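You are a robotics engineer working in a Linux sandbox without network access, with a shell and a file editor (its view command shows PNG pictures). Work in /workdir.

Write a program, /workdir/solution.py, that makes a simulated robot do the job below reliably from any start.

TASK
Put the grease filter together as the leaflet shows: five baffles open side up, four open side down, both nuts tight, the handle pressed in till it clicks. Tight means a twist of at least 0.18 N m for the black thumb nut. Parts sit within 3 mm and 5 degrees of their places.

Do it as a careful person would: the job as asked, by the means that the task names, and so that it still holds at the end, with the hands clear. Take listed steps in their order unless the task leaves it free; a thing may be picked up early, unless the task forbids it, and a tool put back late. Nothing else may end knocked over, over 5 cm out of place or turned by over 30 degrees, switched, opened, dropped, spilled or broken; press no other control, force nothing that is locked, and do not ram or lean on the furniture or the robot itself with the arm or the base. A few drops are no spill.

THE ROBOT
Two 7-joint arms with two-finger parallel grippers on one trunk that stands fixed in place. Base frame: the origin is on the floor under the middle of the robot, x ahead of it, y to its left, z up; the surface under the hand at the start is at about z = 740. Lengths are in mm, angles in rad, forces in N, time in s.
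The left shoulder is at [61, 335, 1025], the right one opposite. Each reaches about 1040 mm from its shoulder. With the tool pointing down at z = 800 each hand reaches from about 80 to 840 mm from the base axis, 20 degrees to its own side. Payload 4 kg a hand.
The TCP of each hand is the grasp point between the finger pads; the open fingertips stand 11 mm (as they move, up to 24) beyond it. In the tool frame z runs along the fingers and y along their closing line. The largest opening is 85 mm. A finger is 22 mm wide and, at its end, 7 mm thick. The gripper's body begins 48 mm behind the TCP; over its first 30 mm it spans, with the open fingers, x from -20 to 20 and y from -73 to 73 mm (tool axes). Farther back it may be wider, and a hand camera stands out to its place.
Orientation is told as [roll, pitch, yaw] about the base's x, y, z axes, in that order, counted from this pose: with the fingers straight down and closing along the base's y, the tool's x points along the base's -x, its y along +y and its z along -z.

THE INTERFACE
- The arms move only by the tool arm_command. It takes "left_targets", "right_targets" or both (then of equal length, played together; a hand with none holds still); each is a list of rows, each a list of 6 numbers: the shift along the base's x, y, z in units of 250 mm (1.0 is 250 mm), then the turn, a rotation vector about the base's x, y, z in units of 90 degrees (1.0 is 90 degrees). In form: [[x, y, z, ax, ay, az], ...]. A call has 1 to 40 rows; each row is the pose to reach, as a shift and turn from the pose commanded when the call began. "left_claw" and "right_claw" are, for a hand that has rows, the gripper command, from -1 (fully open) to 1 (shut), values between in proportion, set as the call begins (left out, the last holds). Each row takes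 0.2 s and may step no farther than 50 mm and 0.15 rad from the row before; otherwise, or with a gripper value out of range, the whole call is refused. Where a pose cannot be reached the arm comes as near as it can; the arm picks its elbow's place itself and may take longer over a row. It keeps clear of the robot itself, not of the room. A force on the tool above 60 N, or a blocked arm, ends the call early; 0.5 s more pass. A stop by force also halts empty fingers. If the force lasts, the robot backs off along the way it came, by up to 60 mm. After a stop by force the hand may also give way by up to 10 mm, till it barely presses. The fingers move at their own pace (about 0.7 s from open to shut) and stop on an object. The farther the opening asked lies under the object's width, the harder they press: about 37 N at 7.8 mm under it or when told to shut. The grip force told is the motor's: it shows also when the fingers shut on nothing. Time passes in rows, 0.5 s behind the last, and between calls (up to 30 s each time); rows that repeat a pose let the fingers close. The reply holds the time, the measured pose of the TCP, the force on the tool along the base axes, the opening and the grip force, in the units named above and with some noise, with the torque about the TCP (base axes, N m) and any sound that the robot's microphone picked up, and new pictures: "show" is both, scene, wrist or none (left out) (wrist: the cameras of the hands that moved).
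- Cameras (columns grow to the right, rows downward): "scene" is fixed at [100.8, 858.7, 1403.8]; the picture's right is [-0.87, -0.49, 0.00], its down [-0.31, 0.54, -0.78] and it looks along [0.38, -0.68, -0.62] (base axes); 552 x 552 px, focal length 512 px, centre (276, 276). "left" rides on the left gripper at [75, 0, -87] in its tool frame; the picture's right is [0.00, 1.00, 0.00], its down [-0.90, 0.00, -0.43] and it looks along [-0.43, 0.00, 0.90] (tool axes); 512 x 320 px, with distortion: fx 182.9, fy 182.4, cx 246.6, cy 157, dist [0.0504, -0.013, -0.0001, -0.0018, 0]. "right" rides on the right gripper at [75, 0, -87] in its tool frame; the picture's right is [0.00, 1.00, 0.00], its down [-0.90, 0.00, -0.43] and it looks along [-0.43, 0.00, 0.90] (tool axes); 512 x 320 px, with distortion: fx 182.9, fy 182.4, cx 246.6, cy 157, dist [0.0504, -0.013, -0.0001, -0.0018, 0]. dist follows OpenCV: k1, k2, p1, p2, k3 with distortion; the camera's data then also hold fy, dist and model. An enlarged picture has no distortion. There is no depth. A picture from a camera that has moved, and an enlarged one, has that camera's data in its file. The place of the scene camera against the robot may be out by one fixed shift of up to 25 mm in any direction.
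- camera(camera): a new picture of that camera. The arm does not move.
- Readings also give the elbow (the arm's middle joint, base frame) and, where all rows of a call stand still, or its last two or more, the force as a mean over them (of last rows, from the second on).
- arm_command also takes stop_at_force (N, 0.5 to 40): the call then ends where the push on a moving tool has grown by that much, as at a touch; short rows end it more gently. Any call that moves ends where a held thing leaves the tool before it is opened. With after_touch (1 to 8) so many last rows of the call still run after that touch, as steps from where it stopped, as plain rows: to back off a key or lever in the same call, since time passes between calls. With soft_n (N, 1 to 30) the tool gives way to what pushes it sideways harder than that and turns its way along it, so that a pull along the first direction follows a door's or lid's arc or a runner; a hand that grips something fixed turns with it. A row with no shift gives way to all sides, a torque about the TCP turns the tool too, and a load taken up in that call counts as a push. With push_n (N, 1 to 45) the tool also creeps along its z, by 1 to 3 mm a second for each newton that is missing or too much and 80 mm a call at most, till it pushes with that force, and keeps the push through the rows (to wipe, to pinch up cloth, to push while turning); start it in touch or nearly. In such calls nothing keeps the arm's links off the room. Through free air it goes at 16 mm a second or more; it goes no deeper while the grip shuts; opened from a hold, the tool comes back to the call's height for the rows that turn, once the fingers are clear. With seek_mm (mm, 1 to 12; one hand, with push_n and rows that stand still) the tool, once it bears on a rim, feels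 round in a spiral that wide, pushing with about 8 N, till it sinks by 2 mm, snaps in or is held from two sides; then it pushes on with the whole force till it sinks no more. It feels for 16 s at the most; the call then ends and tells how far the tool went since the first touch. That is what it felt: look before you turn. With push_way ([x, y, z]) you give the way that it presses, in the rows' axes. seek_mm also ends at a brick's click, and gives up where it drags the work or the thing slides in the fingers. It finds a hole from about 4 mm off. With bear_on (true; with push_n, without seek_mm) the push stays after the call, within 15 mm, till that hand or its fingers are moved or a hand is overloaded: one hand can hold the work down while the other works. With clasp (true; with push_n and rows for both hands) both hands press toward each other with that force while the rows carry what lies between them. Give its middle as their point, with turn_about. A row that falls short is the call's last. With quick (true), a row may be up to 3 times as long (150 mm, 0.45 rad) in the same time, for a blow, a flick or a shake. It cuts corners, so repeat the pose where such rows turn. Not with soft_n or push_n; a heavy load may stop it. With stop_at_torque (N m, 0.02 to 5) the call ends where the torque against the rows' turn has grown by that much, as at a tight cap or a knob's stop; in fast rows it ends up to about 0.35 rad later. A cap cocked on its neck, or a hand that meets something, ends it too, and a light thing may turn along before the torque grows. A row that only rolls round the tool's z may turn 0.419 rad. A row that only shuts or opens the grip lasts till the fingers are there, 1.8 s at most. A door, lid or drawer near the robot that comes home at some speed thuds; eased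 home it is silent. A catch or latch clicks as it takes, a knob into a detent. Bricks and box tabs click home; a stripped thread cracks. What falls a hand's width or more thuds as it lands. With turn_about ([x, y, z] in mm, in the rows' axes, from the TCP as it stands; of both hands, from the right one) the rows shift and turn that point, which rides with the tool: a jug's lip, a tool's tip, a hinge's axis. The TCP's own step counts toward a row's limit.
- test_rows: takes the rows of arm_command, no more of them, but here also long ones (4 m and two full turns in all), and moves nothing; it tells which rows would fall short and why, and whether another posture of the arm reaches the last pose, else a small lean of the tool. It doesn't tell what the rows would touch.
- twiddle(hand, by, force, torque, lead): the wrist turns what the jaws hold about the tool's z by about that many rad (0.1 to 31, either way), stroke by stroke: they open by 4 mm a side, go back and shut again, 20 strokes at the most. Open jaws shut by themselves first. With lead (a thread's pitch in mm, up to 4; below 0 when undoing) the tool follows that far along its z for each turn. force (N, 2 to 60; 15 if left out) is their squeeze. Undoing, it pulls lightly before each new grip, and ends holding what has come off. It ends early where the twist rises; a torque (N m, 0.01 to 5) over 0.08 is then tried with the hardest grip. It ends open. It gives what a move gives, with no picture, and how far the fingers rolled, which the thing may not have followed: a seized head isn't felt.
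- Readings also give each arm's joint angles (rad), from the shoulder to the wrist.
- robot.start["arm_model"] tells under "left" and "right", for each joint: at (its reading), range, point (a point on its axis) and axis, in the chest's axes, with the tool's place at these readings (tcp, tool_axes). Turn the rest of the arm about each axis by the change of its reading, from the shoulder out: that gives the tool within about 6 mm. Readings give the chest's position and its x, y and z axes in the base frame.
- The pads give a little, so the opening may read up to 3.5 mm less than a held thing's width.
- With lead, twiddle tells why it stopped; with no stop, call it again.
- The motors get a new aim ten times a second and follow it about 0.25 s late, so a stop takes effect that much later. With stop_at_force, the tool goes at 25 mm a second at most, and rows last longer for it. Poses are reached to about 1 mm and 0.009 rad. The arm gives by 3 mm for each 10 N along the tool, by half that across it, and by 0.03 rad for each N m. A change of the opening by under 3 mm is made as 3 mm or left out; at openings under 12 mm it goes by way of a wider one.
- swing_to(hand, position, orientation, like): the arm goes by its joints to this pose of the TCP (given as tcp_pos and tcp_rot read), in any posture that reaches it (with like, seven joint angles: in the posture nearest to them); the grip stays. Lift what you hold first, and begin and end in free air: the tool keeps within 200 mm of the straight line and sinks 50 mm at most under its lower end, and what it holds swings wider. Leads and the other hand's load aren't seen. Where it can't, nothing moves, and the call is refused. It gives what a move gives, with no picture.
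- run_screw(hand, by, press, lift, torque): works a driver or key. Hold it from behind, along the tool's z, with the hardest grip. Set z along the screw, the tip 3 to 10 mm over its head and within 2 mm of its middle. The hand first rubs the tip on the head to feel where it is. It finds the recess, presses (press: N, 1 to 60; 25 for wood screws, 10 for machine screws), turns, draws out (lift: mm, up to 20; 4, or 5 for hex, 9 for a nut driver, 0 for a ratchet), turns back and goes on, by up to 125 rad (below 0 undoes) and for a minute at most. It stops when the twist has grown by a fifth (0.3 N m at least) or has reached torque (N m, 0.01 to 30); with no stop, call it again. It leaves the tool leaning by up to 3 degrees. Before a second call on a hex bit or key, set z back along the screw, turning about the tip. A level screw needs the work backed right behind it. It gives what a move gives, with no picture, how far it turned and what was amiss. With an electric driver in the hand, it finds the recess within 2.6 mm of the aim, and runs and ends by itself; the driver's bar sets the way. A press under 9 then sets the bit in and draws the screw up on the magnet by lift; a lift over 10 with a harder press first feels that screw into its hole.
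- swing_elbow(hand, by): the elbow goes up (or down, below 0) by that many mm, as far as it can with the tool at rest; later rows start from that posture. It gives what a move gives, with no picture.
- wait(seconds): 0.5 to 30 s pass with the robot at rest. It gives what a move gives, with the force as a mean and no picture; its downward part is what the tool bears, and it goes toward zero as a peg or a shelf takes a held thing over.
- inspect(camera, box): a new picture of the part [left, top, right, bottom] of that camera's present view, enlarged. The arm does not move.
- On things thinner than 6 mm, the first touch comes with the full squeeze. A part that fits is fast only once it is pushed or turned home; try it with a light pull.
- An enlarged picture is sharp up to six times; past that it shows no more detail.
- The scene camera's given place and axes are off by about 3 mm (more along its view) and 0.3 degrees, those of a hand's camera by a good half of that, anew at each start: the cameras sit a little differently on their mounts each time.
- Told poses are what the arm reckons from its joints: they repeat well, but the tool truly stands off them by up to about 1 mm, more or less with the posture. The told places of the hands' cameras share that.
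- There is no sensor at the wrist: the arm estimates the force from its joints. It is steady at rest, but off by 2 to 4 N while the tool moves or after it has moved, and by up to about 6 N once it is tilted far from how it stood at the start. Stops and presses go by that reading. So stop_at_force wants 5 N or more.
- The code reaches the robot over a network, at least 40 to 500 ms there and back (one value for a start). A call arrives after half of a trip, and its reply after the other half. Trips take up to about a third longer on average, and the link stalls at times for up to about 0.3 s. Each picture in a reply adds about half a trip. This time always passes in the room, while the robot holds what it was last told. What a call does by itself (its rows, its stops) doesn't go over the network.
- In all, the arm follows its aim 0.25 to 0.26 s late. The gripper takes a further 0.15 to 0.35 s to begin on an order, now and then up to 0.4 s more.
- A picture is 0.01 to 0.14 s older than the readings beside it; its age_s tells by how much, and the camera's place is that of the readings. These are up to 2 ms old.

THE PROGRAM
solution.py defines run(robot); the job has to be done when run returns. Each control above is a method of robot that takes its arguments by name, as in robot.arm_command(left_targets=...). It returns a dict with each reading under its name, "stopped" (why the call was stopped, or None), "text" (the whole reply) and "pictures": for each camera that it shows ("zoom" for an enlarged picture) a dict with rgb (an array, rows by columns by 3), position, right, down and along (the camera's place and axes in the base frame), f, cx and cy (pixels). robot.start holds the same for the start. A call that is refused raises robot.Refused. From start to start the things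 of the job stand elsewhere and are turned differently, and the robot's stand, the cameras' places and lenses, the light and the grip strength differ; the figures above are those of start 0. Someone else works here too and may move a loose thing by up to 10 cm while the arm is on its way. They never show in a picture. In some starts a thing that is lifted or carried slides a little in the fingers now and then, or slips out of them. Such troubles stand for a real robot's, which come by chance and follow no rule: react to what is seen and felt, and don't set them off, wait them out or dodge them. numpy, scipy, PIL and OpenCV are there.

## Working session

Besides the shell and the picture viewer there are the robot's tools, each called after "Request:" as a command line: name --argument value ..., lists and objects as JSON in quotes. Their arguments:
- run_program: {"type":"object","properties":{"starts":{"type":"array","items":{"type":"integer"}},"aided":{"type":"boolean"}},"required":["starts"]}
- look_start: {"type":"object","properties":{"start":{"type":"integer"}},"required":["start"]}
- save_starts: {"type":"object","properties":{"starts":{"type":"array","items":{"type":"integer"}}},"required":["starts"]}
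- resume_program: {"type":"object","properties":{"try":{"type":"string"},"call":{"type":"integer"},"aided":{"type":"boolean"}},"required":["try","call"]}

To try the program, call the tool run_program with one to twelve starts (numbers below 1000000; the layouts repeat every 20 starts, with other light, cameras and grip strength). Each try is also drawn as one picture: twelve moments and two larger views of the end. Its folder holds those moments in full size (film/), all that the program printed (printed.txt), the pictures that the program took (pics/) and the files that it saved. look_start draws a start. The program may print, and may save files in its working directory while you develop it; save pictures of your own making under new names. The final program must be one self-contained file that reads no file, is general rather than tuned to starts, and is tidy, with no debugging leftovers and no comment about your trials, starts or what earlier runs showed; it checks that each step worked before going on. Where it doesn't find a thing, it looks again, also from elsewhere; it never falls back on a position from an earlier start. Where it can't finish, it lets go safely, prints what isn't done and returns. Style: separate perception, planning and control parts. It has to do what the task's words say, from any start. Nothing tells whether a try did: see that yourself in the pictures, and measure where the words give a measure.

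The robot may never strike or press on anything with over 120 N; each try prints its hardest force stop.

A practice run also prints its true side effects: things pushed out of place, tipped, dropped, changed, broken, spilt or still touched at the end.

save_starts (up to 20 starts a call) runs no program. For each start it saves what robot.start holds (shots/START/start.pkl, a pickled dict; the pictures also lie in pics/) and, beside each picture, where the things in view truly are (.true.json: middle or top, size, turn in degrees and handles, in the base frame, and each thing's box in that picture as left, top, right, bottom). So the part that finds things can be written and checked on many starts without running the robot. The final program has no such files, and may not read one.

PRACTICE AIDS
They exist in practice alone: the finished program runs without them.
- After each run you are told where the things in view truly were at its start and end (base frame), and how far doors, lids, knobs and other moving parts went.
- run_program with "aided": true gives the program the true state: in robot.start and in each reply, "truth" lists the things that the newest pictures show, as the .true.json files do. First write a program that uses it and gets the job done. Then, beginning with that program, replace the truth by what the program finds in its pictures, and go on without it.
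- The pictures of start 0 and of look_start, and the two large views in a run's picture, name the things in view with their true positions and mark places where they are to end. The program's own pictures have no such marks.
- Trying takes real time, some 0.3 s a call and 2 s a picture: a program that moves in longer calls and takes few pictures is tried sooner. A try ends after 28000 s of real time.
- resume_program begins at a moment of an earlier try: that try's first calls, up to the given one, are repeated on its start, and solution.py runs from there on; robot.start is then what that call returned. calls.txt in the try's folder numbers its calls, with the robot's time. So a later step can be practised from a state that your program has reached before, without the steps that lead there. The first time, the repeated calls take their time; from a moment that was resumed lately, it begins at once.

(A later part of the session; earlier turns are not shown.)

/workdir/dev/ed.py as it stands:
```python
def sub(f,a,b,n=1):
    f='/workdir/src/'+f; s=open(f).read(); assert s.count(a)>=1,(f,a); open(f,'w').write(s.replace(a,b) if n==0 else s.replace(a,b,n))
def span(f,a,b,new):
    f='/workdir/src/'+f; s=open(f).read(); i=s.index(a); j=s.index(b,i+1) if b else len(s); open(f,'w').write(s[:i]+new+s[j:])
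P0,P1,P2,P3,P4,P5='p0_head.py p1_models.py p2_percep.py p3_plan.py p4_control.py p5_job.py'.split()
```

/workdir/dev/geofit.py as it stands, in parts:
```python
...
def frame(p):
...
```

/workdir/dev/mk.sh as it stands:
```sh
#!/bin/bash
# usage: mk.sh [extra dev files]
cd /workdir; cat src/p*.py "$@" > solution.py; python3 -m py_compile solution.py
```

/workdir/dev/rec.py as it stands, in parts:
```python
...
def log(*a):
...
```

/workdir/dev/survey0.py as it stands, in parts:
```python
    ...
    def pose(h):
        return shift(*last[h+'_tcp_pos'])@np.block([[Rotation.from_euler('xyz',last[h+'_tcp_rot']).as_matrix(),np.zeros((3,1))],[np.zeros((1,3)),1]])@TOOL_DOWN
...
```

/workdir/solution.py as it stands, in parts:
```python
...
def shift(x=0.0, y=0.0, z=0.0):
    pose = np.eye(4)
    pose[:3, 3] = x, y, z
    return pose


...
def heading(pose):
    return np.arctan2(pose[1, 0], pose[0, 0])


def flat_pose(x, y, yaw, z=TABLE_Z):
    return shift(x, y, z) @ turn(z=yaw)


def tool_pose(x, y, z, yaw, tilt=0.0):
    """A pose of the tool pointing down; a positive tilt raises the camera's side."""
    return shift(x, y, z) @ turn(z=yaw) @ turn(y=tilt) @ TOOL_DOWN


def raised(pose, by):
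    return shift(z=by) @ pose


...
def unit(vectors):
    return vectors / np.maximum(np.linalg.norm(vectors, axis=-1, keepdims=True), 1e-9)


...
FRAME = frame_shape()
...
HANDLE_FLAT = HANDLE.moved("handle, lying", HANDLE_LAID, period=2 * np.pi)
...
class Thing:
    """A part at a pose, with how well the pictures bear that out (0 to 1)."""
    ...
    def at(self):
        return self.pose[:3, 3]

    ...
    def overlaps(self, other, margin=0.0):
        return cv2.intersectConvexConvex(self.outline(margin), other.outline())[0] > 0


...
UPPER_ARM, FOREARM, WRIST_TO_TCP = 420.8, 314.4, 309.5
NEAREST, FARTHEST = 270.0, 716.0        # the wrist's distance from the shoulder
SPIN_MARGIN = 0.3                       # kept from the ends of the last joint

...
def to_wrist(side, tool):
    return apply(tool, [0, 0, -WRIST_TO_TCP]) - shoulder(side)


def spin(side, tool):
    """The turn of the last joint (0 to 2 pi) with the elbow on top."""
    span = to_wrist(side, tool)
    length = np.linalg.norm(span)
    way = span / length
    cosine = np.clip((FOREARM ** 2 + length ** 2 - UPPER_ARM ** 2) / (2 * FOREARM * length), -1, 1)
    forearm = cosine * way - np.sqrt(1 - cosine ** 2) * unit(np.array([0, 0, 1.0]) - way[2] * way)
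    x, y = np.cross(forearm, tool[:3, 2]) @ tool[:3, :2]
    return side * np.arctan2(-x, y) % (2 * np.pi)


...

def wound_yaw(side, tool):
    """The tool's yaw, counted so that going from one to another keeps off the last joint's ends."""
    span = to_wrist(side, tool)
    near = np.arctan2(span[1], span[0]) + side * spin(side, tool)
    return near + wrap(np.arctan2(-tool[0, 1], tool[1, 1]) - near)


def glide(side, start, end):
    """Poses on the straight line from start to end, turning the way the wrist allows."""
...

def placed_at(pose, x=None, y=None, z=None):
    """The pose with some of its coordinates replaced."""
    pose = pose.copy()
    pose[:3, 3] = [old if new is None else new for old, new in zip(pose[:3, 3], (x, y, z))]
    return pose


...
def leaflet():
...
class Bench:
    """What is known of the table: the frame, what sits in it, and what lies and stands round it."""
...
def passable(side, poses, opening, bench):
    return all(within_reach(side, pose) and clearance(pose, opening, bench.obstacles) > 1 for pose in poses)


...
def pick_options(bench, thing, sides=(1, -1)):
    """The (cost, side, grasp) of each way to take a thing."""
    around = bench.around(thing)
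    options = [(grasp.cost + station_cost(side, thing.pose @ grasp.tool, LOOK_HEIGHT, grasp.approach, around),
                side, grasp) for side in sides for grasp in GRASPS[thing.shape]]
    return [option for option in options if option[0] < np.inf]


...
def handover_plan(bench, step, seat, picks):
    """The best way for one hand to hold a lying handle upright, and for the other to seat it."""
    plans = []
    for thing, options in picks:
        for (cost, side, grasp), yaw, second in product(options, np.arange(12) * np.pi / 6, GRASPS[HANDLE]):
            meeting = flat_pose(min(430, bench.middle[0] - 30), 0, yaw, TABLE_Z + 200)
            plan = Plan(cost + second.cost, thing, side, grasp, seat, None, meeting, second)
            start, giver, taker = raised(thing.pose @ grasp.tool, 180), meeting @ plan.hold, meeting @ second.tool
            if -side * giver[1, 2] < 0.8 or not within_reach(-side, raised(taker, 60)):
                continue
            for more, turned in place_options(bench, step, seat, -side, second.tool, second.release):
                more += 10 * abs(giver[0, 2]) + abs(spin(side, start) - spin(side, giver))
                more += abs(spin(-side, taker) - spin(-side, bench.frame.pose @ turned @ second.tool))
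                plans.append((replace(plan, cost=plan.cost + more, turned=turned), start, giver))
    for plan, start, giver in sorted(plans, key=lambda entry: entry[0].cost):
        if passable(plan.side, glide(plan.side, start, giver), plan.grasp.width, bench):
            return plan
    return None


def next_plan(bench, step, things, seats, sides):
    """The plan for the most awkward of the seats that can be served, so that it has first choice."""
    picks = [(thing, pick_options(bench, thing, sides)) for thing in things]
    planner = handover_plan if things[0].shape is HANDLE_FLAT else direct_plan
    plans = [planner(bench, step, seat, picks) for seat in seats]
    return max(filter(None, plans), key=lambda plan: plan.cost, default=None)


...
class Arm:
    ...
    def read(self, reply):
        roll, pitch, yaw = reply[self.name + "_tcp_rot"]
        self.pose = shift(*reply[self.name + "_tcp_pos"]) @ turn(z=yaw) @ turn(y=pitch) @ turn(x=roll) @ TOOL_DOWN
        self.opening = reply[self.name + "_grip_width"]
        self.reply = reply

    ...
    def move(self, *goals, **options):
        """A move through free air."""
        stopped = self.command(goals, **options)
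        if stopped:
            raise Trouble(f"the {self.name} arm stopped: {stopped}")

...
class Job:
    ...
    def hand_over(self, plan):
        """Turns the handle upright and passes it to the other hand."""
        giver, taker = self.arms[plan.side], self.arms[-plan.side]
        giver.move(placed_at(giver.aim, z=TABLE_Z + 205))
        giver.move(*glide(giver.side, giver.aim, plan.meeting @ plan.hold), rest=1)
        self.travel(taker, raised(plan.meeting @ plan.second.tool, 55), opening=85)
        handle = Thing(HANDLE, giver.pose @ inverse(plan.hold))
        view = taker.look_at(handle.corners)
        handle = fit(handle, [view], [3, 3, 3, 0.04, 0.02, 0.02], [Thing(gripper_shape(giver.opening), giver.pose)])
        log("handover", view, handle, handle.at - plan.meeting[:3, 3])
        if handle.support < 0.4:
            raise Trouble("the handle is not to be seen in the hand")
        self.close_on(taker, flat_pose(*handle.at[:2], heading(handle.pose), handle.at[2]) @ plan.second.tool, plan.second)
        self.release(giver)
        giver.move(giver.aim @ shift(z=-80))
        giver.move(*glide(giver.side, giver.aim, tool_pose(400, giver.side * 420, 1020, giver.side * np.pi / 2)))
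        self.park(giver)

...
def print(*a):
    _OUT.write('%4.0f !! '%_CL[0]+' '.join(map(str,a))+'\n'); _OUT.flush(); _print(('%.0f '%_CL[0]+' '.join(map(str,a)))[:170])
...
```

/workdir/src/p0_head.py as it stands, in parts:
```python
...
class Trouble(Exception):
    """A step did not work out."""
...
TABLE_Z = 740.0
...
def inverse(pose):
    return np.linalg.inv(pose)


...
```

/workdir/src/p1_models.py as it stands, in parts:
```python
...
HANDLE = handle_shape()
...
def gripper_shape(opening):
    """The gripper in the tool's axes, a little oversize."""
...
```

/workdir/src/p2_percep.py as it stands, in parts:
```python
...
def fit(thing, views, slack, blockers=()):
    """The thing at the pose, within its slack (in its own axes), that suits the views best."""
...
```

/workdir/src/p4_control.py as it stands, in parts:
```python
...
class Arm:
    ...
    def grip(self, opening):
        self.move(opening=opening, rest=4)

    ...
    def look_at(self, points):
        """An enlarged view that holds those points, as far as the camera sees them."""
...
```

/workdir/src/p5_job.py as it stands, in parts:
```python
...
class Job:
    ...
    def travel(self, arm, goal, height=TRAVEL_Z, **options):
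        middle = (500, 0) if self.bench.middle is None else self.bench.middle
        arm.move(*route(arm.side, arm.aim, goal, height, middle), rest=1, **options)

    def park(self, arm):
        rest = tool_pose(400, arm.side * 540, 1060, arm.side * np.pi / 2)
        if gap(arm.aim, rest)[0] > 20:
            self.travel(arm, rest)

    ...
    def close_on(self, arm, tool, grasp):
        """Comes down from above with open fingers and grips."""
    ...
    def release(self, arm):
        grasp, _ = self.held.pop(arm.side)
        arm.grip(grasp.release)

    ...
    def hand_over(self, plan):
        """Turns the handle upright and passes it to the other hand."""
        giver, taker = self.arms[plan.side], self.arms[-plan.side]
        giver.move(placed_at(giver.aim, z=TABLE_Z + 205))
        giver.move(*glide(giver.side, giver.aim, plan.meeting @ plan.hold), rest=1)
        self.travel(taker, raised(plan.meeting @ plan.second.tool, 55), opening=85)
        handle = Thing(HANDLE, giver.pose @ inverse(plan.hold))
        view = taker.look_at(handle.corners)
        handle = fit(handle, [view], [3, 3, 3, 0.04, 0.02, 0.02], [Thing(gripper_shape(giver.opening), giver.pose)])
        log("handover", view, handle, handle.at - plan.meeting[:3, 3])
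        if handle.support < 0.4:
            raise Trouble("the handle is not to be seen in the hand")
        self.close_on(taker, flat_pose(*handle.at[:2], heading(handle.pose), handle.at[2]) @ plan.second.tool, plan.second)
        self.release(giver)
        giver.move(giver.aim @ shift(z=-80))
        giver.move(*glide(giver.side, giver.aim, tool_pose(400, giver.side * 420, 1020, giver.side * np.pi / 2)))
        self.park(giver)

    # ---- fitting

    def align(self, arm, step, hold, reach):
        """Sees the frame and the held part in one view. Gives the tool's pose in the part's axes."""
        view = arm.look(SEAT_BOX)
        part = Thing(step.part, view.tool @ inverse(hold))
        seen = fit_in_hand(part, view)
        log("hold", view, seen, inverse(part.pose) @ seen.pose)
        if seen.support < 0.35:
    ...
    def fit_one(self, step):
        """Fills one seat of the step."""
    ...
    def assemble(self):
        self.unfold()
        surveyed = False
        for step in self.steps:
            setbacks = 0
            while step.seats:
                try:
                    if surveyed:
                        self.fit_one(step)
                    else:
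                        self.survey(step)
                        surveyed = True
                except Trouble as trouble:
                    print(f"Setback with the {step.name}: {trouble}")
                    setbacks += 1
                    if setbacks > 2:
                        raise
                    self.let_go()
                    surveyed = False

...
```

```bash
cd /workdir && python3 - <<'E'
exec(open('/workdir/dev/ed.py').read())
span(P3,'def spin(side, tool):','def wound_yaw','''def forearm(side, tool):
    """The forearm's direction with the elbow on top."""
    span = to_wrist(side, tool)
    length = np.linalg.norm(span)
    way = span / length
    cosine = np.clip((FOREARM ** 2 + length ** 2 - UPPER_ARM ** 2) / (2 * FOREARM * length), -1, 1)
    return cosine * way - np.sqrt(1 - cosine ** 2) * unit(np.array([0, 0, 1.0]) - way[2] * way)


def spin(side, tool):
    """The turn of the last joint, from 0 to 2 pi."""
    x, y = np.cross(forearm(side, tool), tool[:3, 2]) @ tool[:3, :2]
    return side * np.arctan2(-x, y) % (2 * np.pi)


def within_reach(side, tool):
    return (NEAREST < np.linalg.norm(to_wrist(side, tool)) < FARTHEST
            and forearm(side, tool) @ tool[:3, 2] > np.cos(MOST_BEND)
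            and abs(spin(side, tool) - np.pi) < np.pi - SPIN_MARGIN)


''')
sub(P3,'SPIN_MARGIN = 0.3 ','MOST_BEND = 1.92                        # of the wrist\nSPIN_MARGIN = 0.3 ')
sub(P3,'''def placed_at(pose''','''def turn_then_lean(side, start, end):
    """Poses from start to end, with the tool pointing down while it turns."""
    upright = tool_pose(*end[:3, 3], wound_yaw(side, end))
    return glide(side, start, upright) + glide(side, upright, end)


def placed_at(pose''')
sub(P3,'passable(plan.side, glide(plan.side, start, giver), plan.grasp.width, bench)','passable(plan.side, turn_then_lean(plan.side, start, giver), plan.grasp.width, bench)')
sub(P5,'giver.move(*glide(giver.side, giver.aim, plan.meeting @ plan.hold), rest=1)','giver.move(*turn_then_lean(giver.side, giver.aim, plan.meeting @ plan.hold), rest=1)')
E
cat > /tmp/t.py <<'E'
import sys; sys.path.insert(0,'/workdir')
from solution import *
import pickle,json,glob
np.set_printoptions(precision=1,suppress=True)
rng=np.random.default_rng(1)
step=leaflet()[-1]
fail=0
for k in range(200):
    b=Bench(frame=Thing(FRAME,flat_pose(rng.uniform(500,620),rng.uniform(-130,130),rng.uniform(0,6.28))))
    b.middle=b.frame.at[:2].copy()
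    while True:
        h=Thing(HANDLE_FLAT,flat_pose(rng.uniform(330,700),rng.uniform(-450,450),rng.uniform(0,6.28)))
        if not h.overlaps(b.frame,30): break
    b.loose=[h]
    plan=next_plan(b,step,[h],step.seats,(1,-1))
    if plan is None: fail+=1; print('none',h.at,round(np.degrees(heading(h.pose))),b.frame.at, len(pick_options(b,h))); continue
    g=plan.meeting@plan.hold
    back=glide(plan.side,g@shift(z=-80),tool_pose(400,plan.side*420,1020,plan.side*np.pi/2))
    ok=[within_reach(plan.side,p) for p in back]
    if not all(ok) or plan.cost>12: print(k,plan.side,round(plan.cost,1),h.at,round(np.degrees(heading(h.pose))),'back ok' if all(ok) else ''.join('.x'[not o] for o in ok), g[:3,0],g[:3,2])
print(fail)
E
dev/mk.sh; time python3 /tmp/t.py | tail -50
```

```text
151 -1 1.5 [ 589.1 -398.3  740. ] -33 .........xxx............... [ 0. -0. -1.] [ 0.  1. -0.]
152 -1 3.1 [ 645.8 -314.9  740. ] 37 .........xxx............... [ 0. -0. -1.] [ 0.  1. -0.]
153 -1 2.0 [ 491.3 -288.6  740. ] 13 .........xxx............... [ 0. -0. -1.] [ 0.  1. -0.]
154 1 2.5 [538.5 215.6 740. ] -20 ......xxxxxxxx............. [-0.  0. -1.] [ 0. -1. -0.]
155 -1 3.9 [ 404.9 -367.2  740. ] 50 .........xxx............... [ 0. -0. -1.] [ 0.  1. -0.]
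156 -1 3.4 [335.9 124.  740. ] 116 .........xxx............... [ 0. -0. -1.] [ 0.  1. -0.]
157 1 1.3 [456.6 396.2 740. ] -156 .........xxx............... [-0.  0. -1.] [ 0. -1. -0.]
158 1 11.3 [337.5 401.8 740. ] 54 ......xxxxxxxx............. [-0.  0. -1.] [ 0. -1. -0.]
159 -1 2.4 [357.2  16.7 740. ] 10 .........xxx............... [ 0. -0. -1.] [ 0.  1. -0.]
160 1 2.2 [584.9 383.7 740. ] 176 .........xxx............... [-0.  0. -1.] [ 0. -1. -0.]
161 -1 1.4 [ 503.8 -370.8  740. ] -160 ......xxxxxxxx............. [ 0. -0. -1.] [ 0.  1. -0.]
162 1 2.1 [390.3 336.  740. ] 153 .........xxx............... [-0.  0. -1.] [ 0. -1. -0.]
163 -1 3.3 [ 339.7 -323.9  740. ] 107 ......xxxxxxxx............. [ 0. -0. -1.] [ 0.  1. -0.]
164 1 2.8 [607.4 253.  740. ] 6 ......xxxxxxxx............. [-0.  0. -1.] [ 0. -1. -0.]
165 1 0.7 [461.8 224.4 740. ] -98 ......xxxxxxxx............. [-0.  0. -1.] [ 0. -1. -0.]
166 -1 1.7 [ 442.8 -417.8  740. ] -20 .........xxx............... [ 0. -0. -1.] [ 0.  1. -0.]
167 -1 3.1 [ 386.1 -357.8  740. ] 129 ......xxxxxxxx............. [ 0. -0. -1.] [ 0.  1. -0.]
168 1 2.6 [685.6 168.6 740. ] -33 .........xxx............... [-0.  0. -1.] [ 0. -1. -0.]
169 1 2.2 [ 330.  -258.6  740. ] 104 ......xxxxxxxx............. [-0.  0. -1.] [ 0. -1. -0.]
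170 1 1.7 [583.9 328.8 740. ] -51 ......xxxxxxxx............. [-0.  0. -1.] [ 0. -1. -0.]
171 -1 5.3 [ 534. -283.  740.] 33 .........xxx............... [ 0. -0. -1.] [ 0.  1. -0.]
172 -1 1.2 [390.2 211.  740. ] 1 .........xxx............... [ 0. -0. -1.] [ 0.  1. -0.]
173 1 1.6 [665.3 384.5 740. ] -101 .........xxx............... [-0.  0. -1.] [ 0. -1. -0.]
174 -1 2.6 [ 373.5 -236.9  740. ] 21 .........xxx............... [ 0. -0. -1.] [ 0.  1. -0.]
175 1 1.1 [421.2 136.1 740. ] -158 .........xxx............... [-0.  0. -1.] [ 0. -1. -0.]
176 1 2.6 [ 359.8 -116.   740. ] 145 .........xxx............... [-0.  0. -1.] [ 0. -1. -0.]
177 -1 3.7 [ 368.6 -395.4  740. ] 113 ......xxxxxxxx............. [ 0. -0. -1.] [ 0.  1. -0.]
178 -1 0.8 [ 538.9 -422.8  740. ] -82 .........xxx............... [ 0. -0. -1.] [ 0.  1. -0.]
179 1 23.1 [603.5 300.7 740. ] 89 back ok [-0. -0.  1.] [-0.5 -0.9 -0. ]
180 1 2.2 [509.8 414.6 740. ] 52 ......xxxxxxxx............. [-0.  0. -1.] [ 0. -1. -0.]
181 1 2.6 [354.8  89.4 740. ] 162 .........xxx............... [-0.  0. -1.] [ 0. -1. -0.]
182 -1 1.4 [ 592.2 -266.1  740. ] -19 .........xxx............... [ 0. -0. -1.] [ 0.  1. -0.]
183 1 3.2 [527.5 327.9 740. ] 26 ......xxxxxxxx............. [-0.  0. -1.] [ 0. -1. -0.]
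184 -1 2.7 [ 645.9 -385.   740. ] -97 .........xxx............... [ 0. -0. -1.] [ 0.  1. -0.]
185 -1 2.7 [384.4 271.9 740. ] 80 ......xxxxxxxx............. [ 0. -0. -1.] [ 0.  1. -0.]
186 -1 3.9 [ 662.9 -419.8  740. ] 113 ......xxxxxxxx............. [ 0. -0. -1.] [ 0.  1. -0.]
187 1 3.1 [464.9 342.  740. ] 57 ......xxxxxxxx............. [-0.  0. -1.] [ 0. -1. -0.]
188 1 1.6 [549.1 300.5 740. ] -17 ......xxxxxxxx............. [-0.  0. -1.] [ 0. -1. -0.]
189 -1 1.6 [ 467.1 -330.6  740. ] -47 .........xxx............... [ 0. -0. -1.] [ 0.  1. -0.]
190 -1 1.5 [ 698.8 -219.9  740. ] -162 .........xxx............... [ 0. -0. -1.] [ 0.  1. -0.]
191 -1 4.6 [ 536.5 -356.8  740. ] -12 .........xxx............... [ 0. -0. -1.] [ 0.  1. -0.]
192 -1 3.6 [ 686.9 -229.   740. ] 49 .........xxx............... [ 0. -0. -1.] [ 0.  1. -0.]
193 1 0.6 [569.6 399.7 740. ] -57 ......xxxxxxxx............. [-0.  0. -1.] [ 0. -1. -0.]
194 -1 1.9 [ 615.3 -343.3  740. ] -158 ......xxxxxxxx............. [ 0. -0. -1.] [ 0.  1. -0.]
195 -1 2.6 [ 350.8 -422.6  740. ] 38 .........xxx............... [ 0. -0. -1.] [ 0.  1. -0.]
196 -1 2.2 [ 522.1 -336.3  740. ] 2 .........xxx............... [ 0. -0. -1.] [ 0.  1. -0.]
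197 -1 0.9 [ 573.8 -402.   740. ] -151 ......xxxxxxxx............. [ 0. -0. -1.] [ 0.  1. -0.]
198 -1 1.3 [ 557.1 -300.5  740. ] -24 .........xxx............... [ 0. -0. -1.] [ 0.  1. -0.]
199 -1 2.7 [ 628.5 -374.4  740. ] 132 ......xxxxxxxx............. [ 0. -0. -1.] [ 0.  1. -0.]
0
real	0m15.656s
user	0m15.744s
sys	0m0.048s
```

```bash
cd /workdir && cat > /tmp/t2.py <<'E'
import sys; sys.path.insert(0,'/workdir')
from solution import *
np.set_printoptions(precision=1,suppress=True)
step=leaflet()[-1]
for fr,hp,mid in (((535,16.7,179.5),(434,-180.6,78),(660,115)),((535,16.7,179.5),(434,-180.6,-100),(660,115)),((535,16.7,179.5),(534,300,-20),(500,0))):
    b=Bench(frame=Thing(FRAME,flat_pose(fr[0],fr[1],np.radians(fr[2]))),middle=np.array(mid))
    h=Thing(HANDLE_FLAT,flat_pose(hp[0],hp[1],np.radians(hp[2]))); b.loose=[h]
    plan=next_plan(b,step,[h],step.seats,(1,-1)); s=plan.side
    g=plan.meeting@plan.hold; print(s,g[:3,3],plan.cost)
    f=lambda ps:print(' '.join('%d/%.1f/%.1f'%(np.linalg.norm(to_wrist(s,p)),np.arccos(forearm(s,p)@p[:3,2]),spin(s,p)) for p in ps[::2]))
    f(turn_then_lean(s,raised(h.pose@plan.grasp.tool,180),g))
    f(glide(s,g@shift(z=-80),tool_pose(400,s*420,1020,s*np.pi/2)))
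    f(turn_then_lean(s,tool_pose(400,s*420,1020,s*np.pi/2),g@shift(z=-80))[::-1])
E
python3 /tmp/t2.py
```

```text
1 [394.   19.9 945.5] 2.3982132920403716
691/1.5/0.9 680/1.5/1.2 669/1.4/1.4 659/1.4/1.7 648/1.4/1.9 638/1.3/2.2 628/1.3/2.4 617/1.3/2.7 607/1.3/3.0 597/1.2/3.2 587/1.2/3.5 577/1.2/3.7 568/1.2/4.0 558/1.2/4.2 549/1.1/4.5 539/1.1/4.7 530/1.1/5.0 521/1.1/5.2 512/1.1/5.5 462/0.8/5.2 414/0.7/4.6 373/0.8/4.1 344/1.0/3.6 333/1.3/3.3 342/1.6/3.1
382/1.6/3.3 446/1.6/3.5 502/1.7/3.6 546/1.8/3.6 575/1.9/3.6 590/1.9/3.5 589/1.9/3.3 575/1.8/3.1 551/1.7/3.0 521/1.6/2.7 491/1.4/2.5 467/1.3/2.2 457/1.2/1.8 463/1.2/1.3
350/1.6/3.1 339/1.3/3.3 342/1.1/3.6 361/0.9/4.0 391/0.8/4.4 427/0.9/4.9 468/1.0/5.3 458/1.0/5.0 450/1.0/4.7 444/1.0/4.4 440/1.0/4.0 437/1.1/3.7 435/1.1/3.4 436/1.1/3.0 438/1.1/2.7 442/1.1/2.3 447/1.2/2.0 454/1.2/1.7
-1 [466.  -19.9 945.5] 0.6163896141107407
492/1.0/3.9 505/1.1/4.2 518/1.1/4.5 532/1.1/4.8 547/1.1/5.1 562/1.2/5.4 517/0.9/5.1 474/0.8/4.6 438/0.9/4.2 414/1.1/3.8 405/1.3/3.5 412/1.6/3.3
450/1.6/3.5 509/1.7/3.6 560/1.8/3.7 599/1.9/3.7 623/2.0/3.6 631/2.0/3.5 625/2.0/3.3 605/1.9/3.1 575/1.7/2.9 540/1.6/2.7 504/1.4/2.5 476/1.3/2.2 461/1.2/1.8 463/1.2/1.3
419/1.6/3.3 410/1.4/3.5 413/1.2/3.7 428/1.0/4.1 453/0.9/4.5 486/0.9/4.9 521/1.1/5.2 508/1.1/4.9 497/1.1/4.6 486/1.1/4.3 477/1.1/4.0 470/1.1/3.7 464/1.1/3.3 459/1.1/3.0 457/1.1/2.7 456/1.1/2.3 456/1.2/2.0 459/1.2/1.7
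1 [466.   19.9 945.5] 1.2253181539071694
551/1.1/4.6 542/1.1/4.8 546/1.1/5.1 562/1.2/5.4 517/0.9/5.1 474/0.8/4.6 438/0.9/4.2 414/1.1/3.8 405/1.3/3.5 412/1.6/3.3
450/1.6/3.5 509/1.7/3.6 560/1.8/3.7 599/1.9/3.7 623/2.0/3.6 631/2.0/3.5 625/2.0/3.3 605/1.9/3.1 575/1.7/2.9 540/1.6/2.7 504/1.4/2.5 476/1.3/2.2 461/1.2/1.8 463/1.2/1.3
419/1.6/3.3 410/1.4/3.5 413/1.2/3.7 428/1.0/4.1 453/0.9/4.5 486/0.9/4.9 521/1.1/5.2 508/1.1/4.9 497/1.1/4.6 486/1.1/4.3 477/1.1/4.0 470/1.1/3.7 464/1.1/3.3 459/1.1/3.0 457/1.1/2.7 456/1.1/2.3 456/1.2/2.0 459/1.2/1.7
```

```bash
cd /workdir && grep -B3 -A1 "left the tool" runs/01[46]_start*/log.txt | grep -v '~' | cut -c1-230; grep -c . runs/016_start24/calls.txt
```

```text
runs/016_start24/log.txt- 356 examine #61 #62 <up [730.5 553.3 740. ] 29.5 s=0.59> [ 1.1 -1.1]
runs/016_start24/log.txt- 363 grip l [725.6 550.6 768.7] w=35.9 F=[-0.8, 2.0, 0.0] 
runs/016_start24/log.txt: 366 !! Setback with the inner baffles, open side up: the left arm stopped: stopped in row 9 (left hand): the held thing left the tool; the commanded pose is now the measured one
runs/016_start24/log.txt- 420 confirm #78 <up [607.9 117.3 743. ] -92.7 s=0.17> [ 0.2 -1.7  0.   0.   0.  -0. ]
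--
runs/016_start24/log.txt- 592 examine #95 #96 <down [ 717.1 -238.9  740. ] 13.9 s=0.86> [-0.5  2. ]
runs/016_start24/log.txt- 599 grip r [ 711.2 -240.3  771.3] w=35.9 F=[-0.1, -0.3, 2.2] 
runs/016_start24/log.txt: 600 !! Setback with the baffles, open side down: the right arm stopped: stopped in row 2 (right hand): the held thing left the tool; the commanded pose is now the measured one
runs/016_start24/log.txt- 654 confirm #112 <down [634.6 115.2 752.3] -92.2 s=0.23> [0.7 0.9 0.  0.  0.  0.4]
--
runs/016_start27/log.txt- 247 grip l [660.7 517.7 766.8] w=36.0 F=[-0.5, -1.4, 1.4] 
runs/016_start27/log.txt: 248 !! Setback with the inner baffles, open side up: the left arm stopped: stopped in row 2 (left hand): the held thing left the tool; the commanded pose is now the measured one
runs/016_start27/log.txt- 299 confirm #62 <up [557.6  84.2 743. ] -179.6 s=0.26> [-0.4 -1.2  0.   0.   0.   0.1]
831
```

```bash
cd /workdir && python3 - <<'E'
exec(open('/workdir/dev/ed.py').read())
sub(P5,'''        middle = (500, 0) if''','''        if arm.aim[2, 2] > -0.6:        # a level tool backs off and comes to point down on its own side
            arm.move(arm.aim @ shift(z=-80))
            arm.move(*glide(arm.side, arm.aim, tool_pose(400, arm.side * 420, 1000, wound_yaw(arm.side, arm.aim))))
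        middle = (500, 0) if''')
span(P5,'''        self.travel(taker, raised(plan.meeting''','    # ---- fitting','''        station = raised(plan.meeting @ plan.second.tool, 55)
        self.travel(taker, station, opening=85)
        try:
            handle = Thing(HANDLE, giver.pose @ inverse(plan.hold))
            view = taker.look_at(handle.corners)
            handle = fit(handle, [view], [4, 4, 4, 0.1, 0.03, 0.03], [Thing(gripper_shape(giver.opening), giver.pose)])
            log("handover", view, handle, handle.at - plan.meeting[:3, 3])
            if handle.support < 0.4:
                raise Trouble("the handle is not to be seen in the hand")
            self.close_on(taker, flat_pose(*handle.at[:2], heading(handle.pose), handle.at[2]) @ plan.second.tool,
                          plan.second)
        except Trouble:
            self.release(taker)
            taker.move(station)
            self.park(taker)
            raise
        self.held[taker.side] = plan.second, placed_at(taker.aim, *plan.thing.at[:2], TABLE_Z + 52)
        self.release(giver)
        self.park(giver)

''')
sub(P5,'''        grasp, _ = self.held.pop(arm.side)
        arm.grip(grasp.release)''','''        if arm.side in self.held:
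            arm.grip(self.held.pop(arm.side)[0].release)''')
sub(P5,'''            setbacks = 0
            while step.seats:
                try:
                    if surveyed:
                        self.fit_one(step)
''','''            setbacks = 0
            while step.seats:
                try:
                    if surveyed:
                        self.fit_one(step)
''')
sub(P5,'if setbacks > 2:','if setbacks > 4:')
E
dev/mk.sh dev/rec.py
```

```text
(no output)
```

Request:
run_program --starts '[30,31,32,33,34,35,36,37,38,39,40,41]'

```text
start 30: the program ran to its end; ended at 1457 s after 616 calls; force stops 0; side effects: none; picture: runs/019_start30/film.png
truly, at the start (base frame, mm): filter frame middle [663.0, 54.0, 768.0], turned -90.0 degrees; steel baffle middle [764.0, 226.0, 749.0], turned -90.0 degrees; steel baffle middle [727.0, 299.0, 749.0], turned -83.0 degrees; steel baffle middle [669.0, 393.0, 749.0], turned -85.0 degrees; steel baffle middle [666.0, 461.0, 749.0], turned -94.0 degrees; steel baffle middle [605.0, 638.0, 749.0], turned -169.0 degrees; steel baffle middle [655.0, -129.0, 749.0], turned -89.0 degrees; steel baffle middle [665.0, -183.0, 749.0], turned -90.0 degrees; steel baffle middle [664.0, -245.0, 749.0], turned -96.0 degrees; steel baffle middle [617.0, -354.0, 749.0], turned -93.0 degrees; clamp bar middle [483.0, 449.0, 746.0], turned -111.0 degrees; black thumb nut middle [513.0, 141.0, 747.0], turned -35.0 degrees; black thumb nut middle [452.0, -316.0, 747.0], turned 93.0 degrees; black filter handle middle [429.0, -239.0, 747.0], turned 83.0 degrees; handle block middle [500.0, -250.0, 747.0], turned -90.0 degrees
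truly, at the end (base frame, mm): filter frame middle [658.0, 53.0, 768.0], turned -90.0 degrees; steel baffle middle [660.0, -47.0, 752.0], turned -89.0 degrees; steel baffle middle [658.0, 2.0, 752.0], turned -90.0 degrees; steel baffle middle [657.0, 153.0, 752.0], turned -90.0 degrees; steel baffle middle [659.0, 53.0, 752.0], turned -90.0 degrees; steel baffle middle [658.0, 104.0, 752.0], turned -89.0 degrees; steel baffle middle [659.0, 28.0, 761.0], turned -90.0 degrees; steel baffle middle [657.0, 78.0, 761.0], turned -90.0 degrees; steel baffle middle [658.0, 128.0, 761.0], turned -90.0 degrees; steel baffle middle [658.0, -22.0, 761.0], turned -90.0 degrees; clamp bar middle [658.0, 53.0, 777.0], turned -90.0 degrees; black thumb nut middle [657.0, 180.0, 790.0], turned -105.0 degrees; black thumb nut middle [659.0, -74.0, 790.0], turned 80.0 degrees; black filter handle middle [658.0, 53.0, 794.0], turned -90.0 degrees; green marker middle [485.0, -670.0, 756.0], turned -90.0 degrees; long black divider middle [572.0, -600.0, 768.0], turned -90.0 degrees
419 Setback with the baffles, open side down: the baffle, open side down does not go into its seat
1457 The filter is assembled.
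real 1183 s, cpu 86 s, 114 pictures

start 31: the program ran to its end; ended at 1246 s after 581 calls; force stops 0; side effects: none; picture: runs/019_start31/film.png
truly, at the start (base frame, mm): 
truly, at the end (base frame, mm): filter frame middle [527.0, -80.0, 768.0], turned 80.0 degrees; steel baffle middle [508.0, -180.0, 752.0], turned -100.0 degrees; steel baffle middle [544.0, 19.0, 752.0], turned -100.0 degrees; steel baffle middle [517.0, -131.0, 752.0], turned -100.0 degrees; steel baffle middle [526.0, -81.0, 752.0], turned -100.0 degrees; steel baffle middle [536.0, -30.0, 752.0], turned -100.0 degrees; steel baffle middle [530.0, -55.0, 761.0], turned -100.0 degrees; steel baffle middle [539.0, -6.0, 761.0], turned -100.0 degrees; steel baffle middle [513.0, -154.0, 761.0], turned -100.0 degrees; steel baffle middle [522.0, -104.0, 761.0], turned -100.0 degrees; clamp bar middle [527.0, -80.0, 777.0], turned -100.0 degrees; black thumb nut middle [504.0, -205.0, 790.0], turned 123.0 degrees; black thumb nut middle [549.0, 45.0, 790.0], turned -64.0 degrees; black filter handle middle [527.0, -80.0, 794.0], turned -100.0 degrees; rinse aid box middle [594.0, 585.0, 825.0], turned -90.0 degrees; handle block middle [350.0, -400.0, 747.0], turned -90.0 degrees
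319 Setback with the baffles, open side down: the baffle, open side down does not sit in the fingers as it should
1246 The filter is assembled.
real 1169 s, cpu 88 s, 109 pictures

start 32: the program ran to its end; ended at 1437 s after 699 calls; force stops 0; side effects: none; picture: runs/019_start32/film.png
truly, at the start (base frame, mm): filter frame middle [502.0, -25.0, 768.0], turned -92.0 degrees; steel baffle middle [543.0, 165.0, 749.0], turned -90.0 degrees; steel baffle middle [534.0, 234.0, 749.0], turned -93.0 degrees; steel baffle middle [515.0, 292.0, 749.0], turned -90.0 degrees; steel baffle middle [511.0, 358.0, 749.0], turned -91.0 degrees; steel baffle middle [481.0, 468.0, 749.0], turned 49.0 degrees; steel baffle middle [503.0, -217.0, 749.0], turned -98.0 degrees; steel baffle middle [485.0, -288.0, 749.0], turned -92.0 degrees; steel baffle middle [502.0, -355.0, 749.0], turned -96.0 degrees; steel baffle middle [421.0, -450.0, 749.0], turned -94.0 degrees; clamp bar middle [314.0, 248.0, 746.0], turned -109.0 degrees; black thumb nut middle [337.0, -51.0, 747.0], turned 27.0 degrees; black filter handle middle [308.0, -137.0, 747.0], turned 142.0 degrees; handle block middle [350.0, -350.0, 747.0], turned -90.0 degrees; long black divider middle [526.0, -700.0, 768.0], turned -90.0 degrees; short white divider middle [578.0, -700.0, 768.0], turned 90.0 degrees
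truly, at the end (base frame, mm): filter frame middle [500.0, -25.0, 768.0], turned -92.0 degrees; steel baffle middle [498.0, -126.0, 752.0], turned -92.0 degrees; steel baffle middle [503.0, 74.0, 752.0], turned -92.0 degrees; steel baffle middle [499.0, -76.0, 752.0], turned -92.0 degrees; steel baffle middle [501.0, -26.0, 752.0], turned -92.0 degrees; steel baffle middle [502.0, 25.0, 752.0], turned 88.0 degrees; steel baffle middle [501.0, 0.0, 761.0], turned -92.0 degrees; steel baffle middle [501.0, -50.0, 761.0], turned -92.0 degrees; steel baffle middle [504.0, 50.0, 761.0], turned -92.0 degrees; steel baffle middle [498.0, -100.0, 761.0], turned -92.0 degrees; clamp bar middle [501.0, -25.0, 777.0], turned -92.0 degrees; black thumb nut middle [497.0, -152.0, 790.0], turned 2.0 degrees; black thumb nut middle [504.0, 101.0, 790.0], turned 107.0 degrees; black filter handle middle [501.0, -25.0, 794.0], turned -92.0 degrees; rinse aid box middle [594.0, 635.0, 825.0], turned -90.0 degrees; long black divider middle [422.0, -700.0, 768.0], turned -90.0 degrees
304 Setback with the inner baffles, open side up: the baffle, open side up does not go into its seat
450 Setback with the baffles, open side down: the grip is not as wide as the part
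630 Setback with the baffles, open side down: the left arm stopped: stopped in row 2 (left hand): the held thing left the tool; the commanded pose is now the measured one
1437 The filter is assembled.
real 1286 s, cpu 140 s, 148 pictures

start 33: the program ran to its end; ended at 1471 s after 741 calls; force stops 0; side effects: none; picture: runs/019_start33/film.png
truly, at the start (base frame, mm): 
truly, at the end (base frame, mm): filter frame middle [543.0, 124.0, 768.0], turned 165.0 degrees; steel baffle middle [640.0, 97.0, 752.0], turned -15.0 degrees; steel baffle middle [446.0, 150.0, 752.0], turned -15.0 degrees; steel baffle middle [592.0, 111.0, 752.0], turned -15.0 degrees; steel baffle middle [495.0, 137.0, 752.0], turned -15.0 degrees; steel baffle middle [544.0, 124.0, 752.0], turned 165.0 degrees; steel baffle middle [470.0, 143.0, 761.0], turned -15.0 degrees; steel baffle middle [616.0, 103.0, 761.0], turned -15.0 degrees; steel baffle middle [567.0, 117.0, 761.0], turned -15.0 degrees; steel baffle middle [519.0, 131.0, 761.0], turned -15.0 degrees; clamp bar middle [542.0, 123.0, 777.0], turned 165.0 degrees; black thumb nut middle [420.0, 157.0, 790.0], turned 130.0 degrees; black thumb nut middle [666.0, 91.0, 790.0], turned 95.0 degrees; black filter handle middle [402.0, -9.0, 760.0], turned 88.0 degrees; long black divider middle [472.0, -550.0, 768.0], turned -90.0 degrees; green marker middle [385.0, -620.0, 756.0], turned -90.0 degrees
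188 Setback with the inner baffles, open side up: the left arm stopped: stopped in row 2 (left hand): the held thing left the tool; the commanded pose is now the measured
502 Setback with the baffles, open side down: the right arm stopped: stopped in row 2 (right hand): the held thing left the tool; the commanded pose is now the measured o
1266 Setback with the handle: the left arm stopped: stopped in row 4 (left hand): the held thing left the tool; the commanded pose is now the measured one
1318 Setback with the handle: no part for the handle is to be seen
1369 Setback with the handle: no part for the handle is to be seen
1420 Setback with the handle: no part for the handle is to be seen
1471 Setback with the handle: no part for the handle is to be seen
1471 Given up: no part for the handle is to be seen
1471 Not done: handle
real 1273 s, cpu 145 s, 186 pictures

start 34: the program ran to its end; ended at 1302 s after 550 calls; force stops 0; side effects: none; picture: runs/019_start34/film.png
truly, at the start (base frame, mm): 
truly, at the end (base frame, mm): filter frame middle [605.0, 187.0, 768.0], turned -3.0 degrees; steel baffle middle [706.0, 181.0, 752.0], turned -3.0 degrees; steel baffle middle [506.0, 192.0, 752.0], turned -3.0 degrees; steel baffle middle [656.0, 183.0, 752.0], turned -3.0 degrees; steel baffle middle [606.0, 186.0, 752.0], turned 177.0 degrees; steel baffle middle [555.0, 189.0, 752.0], turned -2.0 degrees; steel baffle middle [530.0, 190.0, 761.0], turned 177.0 degrees; steel baffle middle [681.0, 182.0, 761.0], turned 177.0 degrees; steel baffle middle [631.0, 185.0, 761.0], turned -3.0 degrees; steel baffle middle [580.0, 188.0, 761.0], turned 178.0 degrees; clamp bar middle [605.0, 187.0, 777.0], turned 177.0 degrees; black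 thumb nut middle [478.0, 193.0, 790.0], turned 49.0 degrees; black thumb nut middle [732.0, 180.0, 790.0], turned 130.0 degrees; black filter handle middle [605.0, 187.0, 794.0], turned 177.0 degrees; long black divider middle [522.0, -600.0, 768.0], turned -90.0 degrees; green marker middle [435.0, -670.0, 756.0], turned -90.0 degrees
1302 The filter is assembled.
real 1110 s, cpu 61 s, 92 pictures

start 35: the program ran to its end; ended at 1261 s after 535 calls; force stops 0; side effects: none; picture: runs/019_start35/film.png
truly, at the start (base frame, mm): filter frame middle [425.0, 112.0, 768.0], turned -91.0 degrees; steel baffle middle [443.0, 292.0, 749.0], turned 91.0 degrees; steel baffle middle [505.0, 363.0, 749.0], turned -87.0 degrees; steel baffle middle [515.0, 477.0, 749.0], turned -89.0 degrees; steel baffle middle [392.0, 614.0, 749.0], turned 178.0 degrees; steel baffle middle [643.0, 633.0, 749.0], turned -78.0 degrees; steel baffle middle [465.0, -65.0, 749.0], turned -90.0 degrees; steel baffle middle [436.0, -135.0, 749.0], turned -99.0 degrees; steel baffle middle [501.0, -208.0, 749.0], turned -90.0 degrees; steel baffle middle [442.0, -276.0, 749.0], turned -86.0 degrees; clamp bar middle [253.0, 513.0, 746.0], turned 88.0 degrees; black thumb nut middle [260.0, -106.0, 747.0], turned 100.0 degrees; black thumb nut middle [432.0, -376.0, 747.0], turned 169.0 degrees; black filter handle middle [299.0, -336.0, 747.0], turned -74.0 degrees; handle block middle [300.0, -200.0, 747.0], turned -90.0 degrees; leaflet middle [732.0, 212.0, 873.0], turned -95.0 degrees
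truly, at the end (base frame, mm): filter frame middle [422.0, 111.0, 768.0], turned -91.0 degrees; steel baffle middle [421.0, 10.0, 752.0], turned 89.0 degrees; steel baffle middle [424.0, 210.0, 752.0], turned -91.0 degrees; steel baffle middle [421.0, 60.0, 752.0], turned -91.0 degrees; steel baffle middle [424.0, 161.0, 752.0], turned 89.0 degrees; steel baffle middle [422.0, 111.0, 752.0], turned -91.0 degrees; steel baffle middle [422.0, 87.0, 761.0], turned -91.0 degrees; steel baffle middle [424.0, 187.0, 761.0], turned -91.0 degrees; steel baffle middle [421.0, 35.0, 761.0], turned -91.0 degrees; steel baffle middle [423.0, 137.0, 761.0], turned -91.0 degrees; clamp bar middle [422.0, 111.0, 777.0], turned 89.0 degrees; black thumb nut middle [425.0, 238.0, 790.0], turned 70.0 degrees; black thumb nut middle [420.0, -16.0, 790.0], turned -167.0 degrees; black filter handle middle [422.0, 111.0, 794.0], turned 89.0 degrees; short white divider middle [424.0, -550.0, 768.0], turned 90.0 degrees; long black divider middle [372.0, -550.0, 768.0], turned -90.0 degrees
1261 The filter is assembled.
real 1052 s, cpu 61 s, 90 pictures

start 36: the program ran to its end; ended at 1093 s after 529 calls; force stops 0; side effects: none; picture: runs/019_start36/film.png
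truly, at the start (base frame, mm): 
truly, at the end (base frame, mm): filter frame middle [602.0, -60.0, 768.0], turned -93.0 degrees; steel baffle middle [598.0, -160.0, 752.0], turned -93.0 degrees; steel baffle middle [608.0, 40.0, 752.0], turned -93.0 degrees; steel baffle middle [603.0, -60.0, 752.0], turned -93.0 degrees; steel baffle middle [601.0, -110.0, 752.0], turned -93.0 degrees; steel baffle middle [605.0, -10.0, 752.0], turned 87.0 degrees; steel baffle middle [607.0, 15.0, 761.0], turned -93.0 degrees; steel baffle middle [599.0, -135.0, 761.0], turned -93.0 degrees; steel baffle middle [604.0, -35.0, 761.0], turned -93.0 degrees; steel baffle middle [601.0, -84.0, 761.0], turned -93.0 degrees; clamp bar middle [602.0, -60.0, 777.0], turned -93.0 degrees; black thumb nut middle [596.0, -187.0, 790.0], turned -178.0 degrees; black thumb nut middle [609.0, 67.0, 790.0], turned 32.0 degrees; black filter handle middle [602.0, -60.0, 794.0], turned -93.0 degrees; handle block middle [450.0, -400.0, 747.0], turned -90.0 degrees; long black divider middle [522.0, -750.0, 768.0], turned -90.0 degrees
1092 The filter is assembled.
real 954 s, cpu 61 s, 90 pictures

start 37: the program ran to its end; ended at 1222 s after 589 calls; force stops 0; side effects: none; picture: runs/019_start37/film.png
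truly, at the start (base frame, mm): 
truly, at the end (base frame, mm): filter frame middle [569.0, 81.0, 768.0], turned -88.0 degrees; steel baffle middle [565.0, 181.0, 752.0], turned -88.0 degrees; steel baffle middle [570.0, 31.0, 752.0], turned -88.0 degrees; steel baffle middle [573.0, -20.0, 752.0], turned 92.0 degrees; steel baffle middle [568.0, 131.0, 752.0], turned 92.0 degrees; steel baffle middle [569.0, 80.0, 752.0], turned 92.0 degrees; steel baffle middle [570.0, 6.0, 761.0], turned -88.0 degrees; steel baffle middle [566.0, 156.0, 761.0], turned -88.0 degrees; steel baffle middle [568.0, 106.0, 761.0], turned -88.0 degrees; steel baffle middle [570.0, 56.0, 761.0], turned -88.0 degrees; clamp bar middle [570.0, 81.0, 777.0], turned -88.0 degrees; black thumb nut middle [565.0, 208.0, 790.0], turned 138.0 degrees; black thumb nut middle [573.0, -46.0, 790.0], turned 76.0 degrees; black filter handle middle [570.0, 81.0, 794.0], turned -89.0 degrees; long black divider middle [472.0, -600.0, 768.0], turned -90.0 degrees; short white divider middle [524.0, -600.0, 768.0], turned 90.0 degrees
321 Setback with the baffles, open side down: the baffle, open side down does not sit in the fingers as it should
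1222 The filter is assembled.
real 1126 s, cpu 89 s, 111 pictures

start 38: the program ran to its end; ended at 1320 s after 614 calls; force stops 0; side effects: none; picture: runs/019_start38/film.png
truly, at the start (base frame, mm): 
truly, at the end (base frame, mm): filter frame middle [449.0, 57.0, 768.0], turned 1.0 degrees; steel baffle middle [499.0, 58.0, 752.0], turned -179.0 degrees; steel baffle middle [349.0, 55.0, 752.0], turned 1.0 degrees; steel baffle middle [550.0, 59.0, 752.0], turned -179.0 degrees; steel baffle middle [399.0, 56.0, 752.0], turned 1.0 degrees; steel baffle middle [448.0, 57.0, 752.0], turned 1.0 degrees; steel baffle middle [373.0, 55.0, 761.0], turned 1.0 degrees; steel baffle middle [524.0, 59.0, 761.0], turned -179.0 degrees; steel baffle middle [424.0, 56.0, 761.0], turned -179.0 degrees; steel baffle middle [474.0, 58.0, 761.0], turned -178.0 degrees; clamp bar middle [449.0, 57.0, 777.0], turned 1.0 degrees; black thumb nut middle [322.0, 54.0, 790.0], turned -71.0 degrees; black thumb nut middle [576.0, 60.0, 790.0], turned -118.0 degrees; black filter handle middle [449.0, 57.0, 794.0], turned -179.0 degrees; long black divider middle [422.0, -600.0, 768.0], turned -90.0 degrees; short white divider middle [474.0, -600.0, 768.0], turned 90.0 degrees
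252 Setback with the inner baffles, open side up: no part for the inner baffles, open side up is to be seen
301 Setback with the inner baffles, open side up: no part for the inner baffles, open side up is to be seen
370 Setback with the inner baffles, open side up: no part for the inner baffles, open side up is to be seen
1320 The filter is assembled.
real 1231 s, cpu 139 s, 138 pictures

start 39: the program ran to its end; ended at 1237 s after 572 calls; force stops 0; side effects: none; picture: runs/019_start39/film.png
truly, at the start (base frame, mm): filter frame middle [547.0, 87.0, 768.0], turned -95.0 degrees; steel baffle middle [562.0, 266.0, 749.0], turned -91.0 degrees; steel baffle middle [502.0, 331.0, 749.0], turned -93.0 degrees; steel baffle middle [541.0, 391.0, 749.0], turned -88.0 degrees; steel baffle middle [602.0, 453.0, 749.0], turned -92.0 degrees; steel baffle middle [510.0, 574.0, 749.0], turned -67.0 degrees; steel baffle middle [540.0, -123.0, 749.0], turned -85.0 degrees; steel baffle middle [529.0, -189.0, 749.0], turned -90.0 degrees; steel baffle middle [620.0, -253.0, 749.0], turned -93.0 degrees; steel baffle middle [560.0, -347.0, 749.0], turned -72.0 degrees; clamp bar middle [334.0, 323.0, 746.0], turned -107.0 degrees; black thumb nut middle [431.0, 488.0, 747.0], turned 106.0 degrees; black thumb nut middle [373.0, 128.0, 747.0], turned 27.0 degrees; black filter handle middle [303.0, 32.0, 747.0], turned 100.0 degrees; handle block middle [350.0, -250.0, 747.0], turned -90.0 degrees; leaflet middle [799.0, 132.0, 873.0], turned -90.0 degrees
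truly, at the end (base frame, mm): filter frame middle [543.0, 86.0, 768.0], turned -95.0 degrees; steel baffle middle [535.0, -15.0, 752.0], turned -95.0 degrees; steel baffle middle [550.0, 185.0, 752.0], turned -95.0 degrees; steel baffle middle [539.0, 37.0, 752.0], turned -94.0 degrees; steel baffle middle [544.0, 85.0, 752.0], turned -95.0 degrees; steel baffle middle [548.0, 136.0, 752.0], turned -95.0 degrees; steel baffle middle [550.0, 162.0, 761.0], turned -94.0 degrees; steel baffle middle [537.0, 11.0, 761.0], turned -95.0 degrees; steel baffle middle [545.0, 111.0, 761.0], turned -95.0 degrees; steel baffle middle [542.0, 62.0, 761.0], turned -94.0 degrees; clamp bar middle [543.0, 86.0, 777.0], turned -94.0 degrees; black thumb nut middle [553.0, 212.0, 790.0], turned 75.0 degrees; black thumb nut middle [533.0, -41.0, 790.0], turned 0.0 degrees; black filter handle middle [543.0, 86.0, 794.0], turned -95.0 degrees; long black divider middle [422.0, -600.0, 768.0], turned -90.0 degrees; short white divider middle [474.0, -600.0, 768.0], turned 90.0 degrees
226 Setback with the inner baffles, open side up: the grip is not as wide as the part
1237 The filter is assembled.
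real 1109 s, cpu 89 s, 108 pictures

start 40: the program ran to its end; ended at 1211 s after 540 calls; force stops 0; side effects: none; picture: runs/019_start40/film.png
truly, at the start (base frame, mm): 
truly, at the end (base frame, mm): filter frame middle [487.0, -48.0, 768.0], turned 176.0 degrees; steel baffle middle [588.0, -54.0, 752.0], turned 176.0 degrees; steel baffle middle [388.0, -41.0, 752.0], turned -3.0 degrees; steel baffle middle [437.0, -45.0, 752.0], turned -4.0 degrees; steel baffle middle [538.0, -51.0, 752.0], turned -4.0 degrees; steel baffle middle [488.0, -48.0, 752.0], turned 176.0 degrees; steel baffle middle [513.0, -49.0, 761.0], turned -4.0 degrees; steel baffle middle [413.0, -44.0, 761.0], turned -4.0 degrees; steel baffle middle [563.0, -53.0, 761.0], turned -4.0 degrees; steel baffle middle [462.0, -46.0, 761.0], turned -4.0 degrees; clamp bar middle [487.0, -48.0, 777.0], turned -4.0 degrees; black thumb nut middle [360.0, -40.0, 790.0], turned -47.0 degrees; black thumb nut middle [614.0, -56.0, 790.0], turned -5.0 degrees; black filter handle middle [487.0, -48.0, 794.0], turned 176.0 degrees; rinse aid box middle [594.0, 635.0, 825.0], turned -90.0 degrees; long black divider middle [422.0, -700.0, 768.0], turned -90.0 degrees
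1211 The filter is assembled.
real 1021 s, cpu 61 s, 90 pictures

start 41: the program ran to its end; ended at 1102 s after 525 calls; force stops 0; side effects: none; picture: runs/019_start41/film.png
truly, at the start (base frame, mm): 
truly, at the end (base frame, mm): filter frame middle [546.0, -21.0, 768.0], turned -89.0 degrees; steel baffle middle [544.0, 79.0, 752.0], turned -89.0 degrees; steel baffle middle [548.0, -122.0, 752.0], turned -89.0 degrees; steel baffle middle [548.0, -72.0, 752.0], turned -89.0 degrees; steel baffle middle [546.0, -22.0, 752.0], turned -89.0 degrees; steel baffle middle [545.0, 29.0, 752.0], turned 91.0 degrees; steel baffle middle [545.0, 54.0, 761.0], turned -89.0 degrees; steel baffle middle [547.0, -96.0, 761.0], turned -89.0 degrees; steel baffle middle [545.0, 4.0, 761.0], turned -89.0 degrees; steel baffle middle [547.0, -46.0, 761.0], turned -89.0 degrees; clamp bar middle [546.0, -21.0, 777.0], turned 91.0 degrees; black thumb nut middle [543.0, 106.0, 790.0], turned -134.0 degrees; black thumb nut middle [549.0, -148.0, 790.0], turned 95.0 degrees; black filter handle middle [546.0, -21.0, 794.0], turned -89.0 degrees; rinse aid box middle [594.0, 635.0, 825.0], turned -90.0 degrees; long black divider middle [422.0, -700.0, 768.0], turned -90.0 degrees
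1102 The filter is assembled.
real 966 s, cpu 61 s, 90 pictures
```

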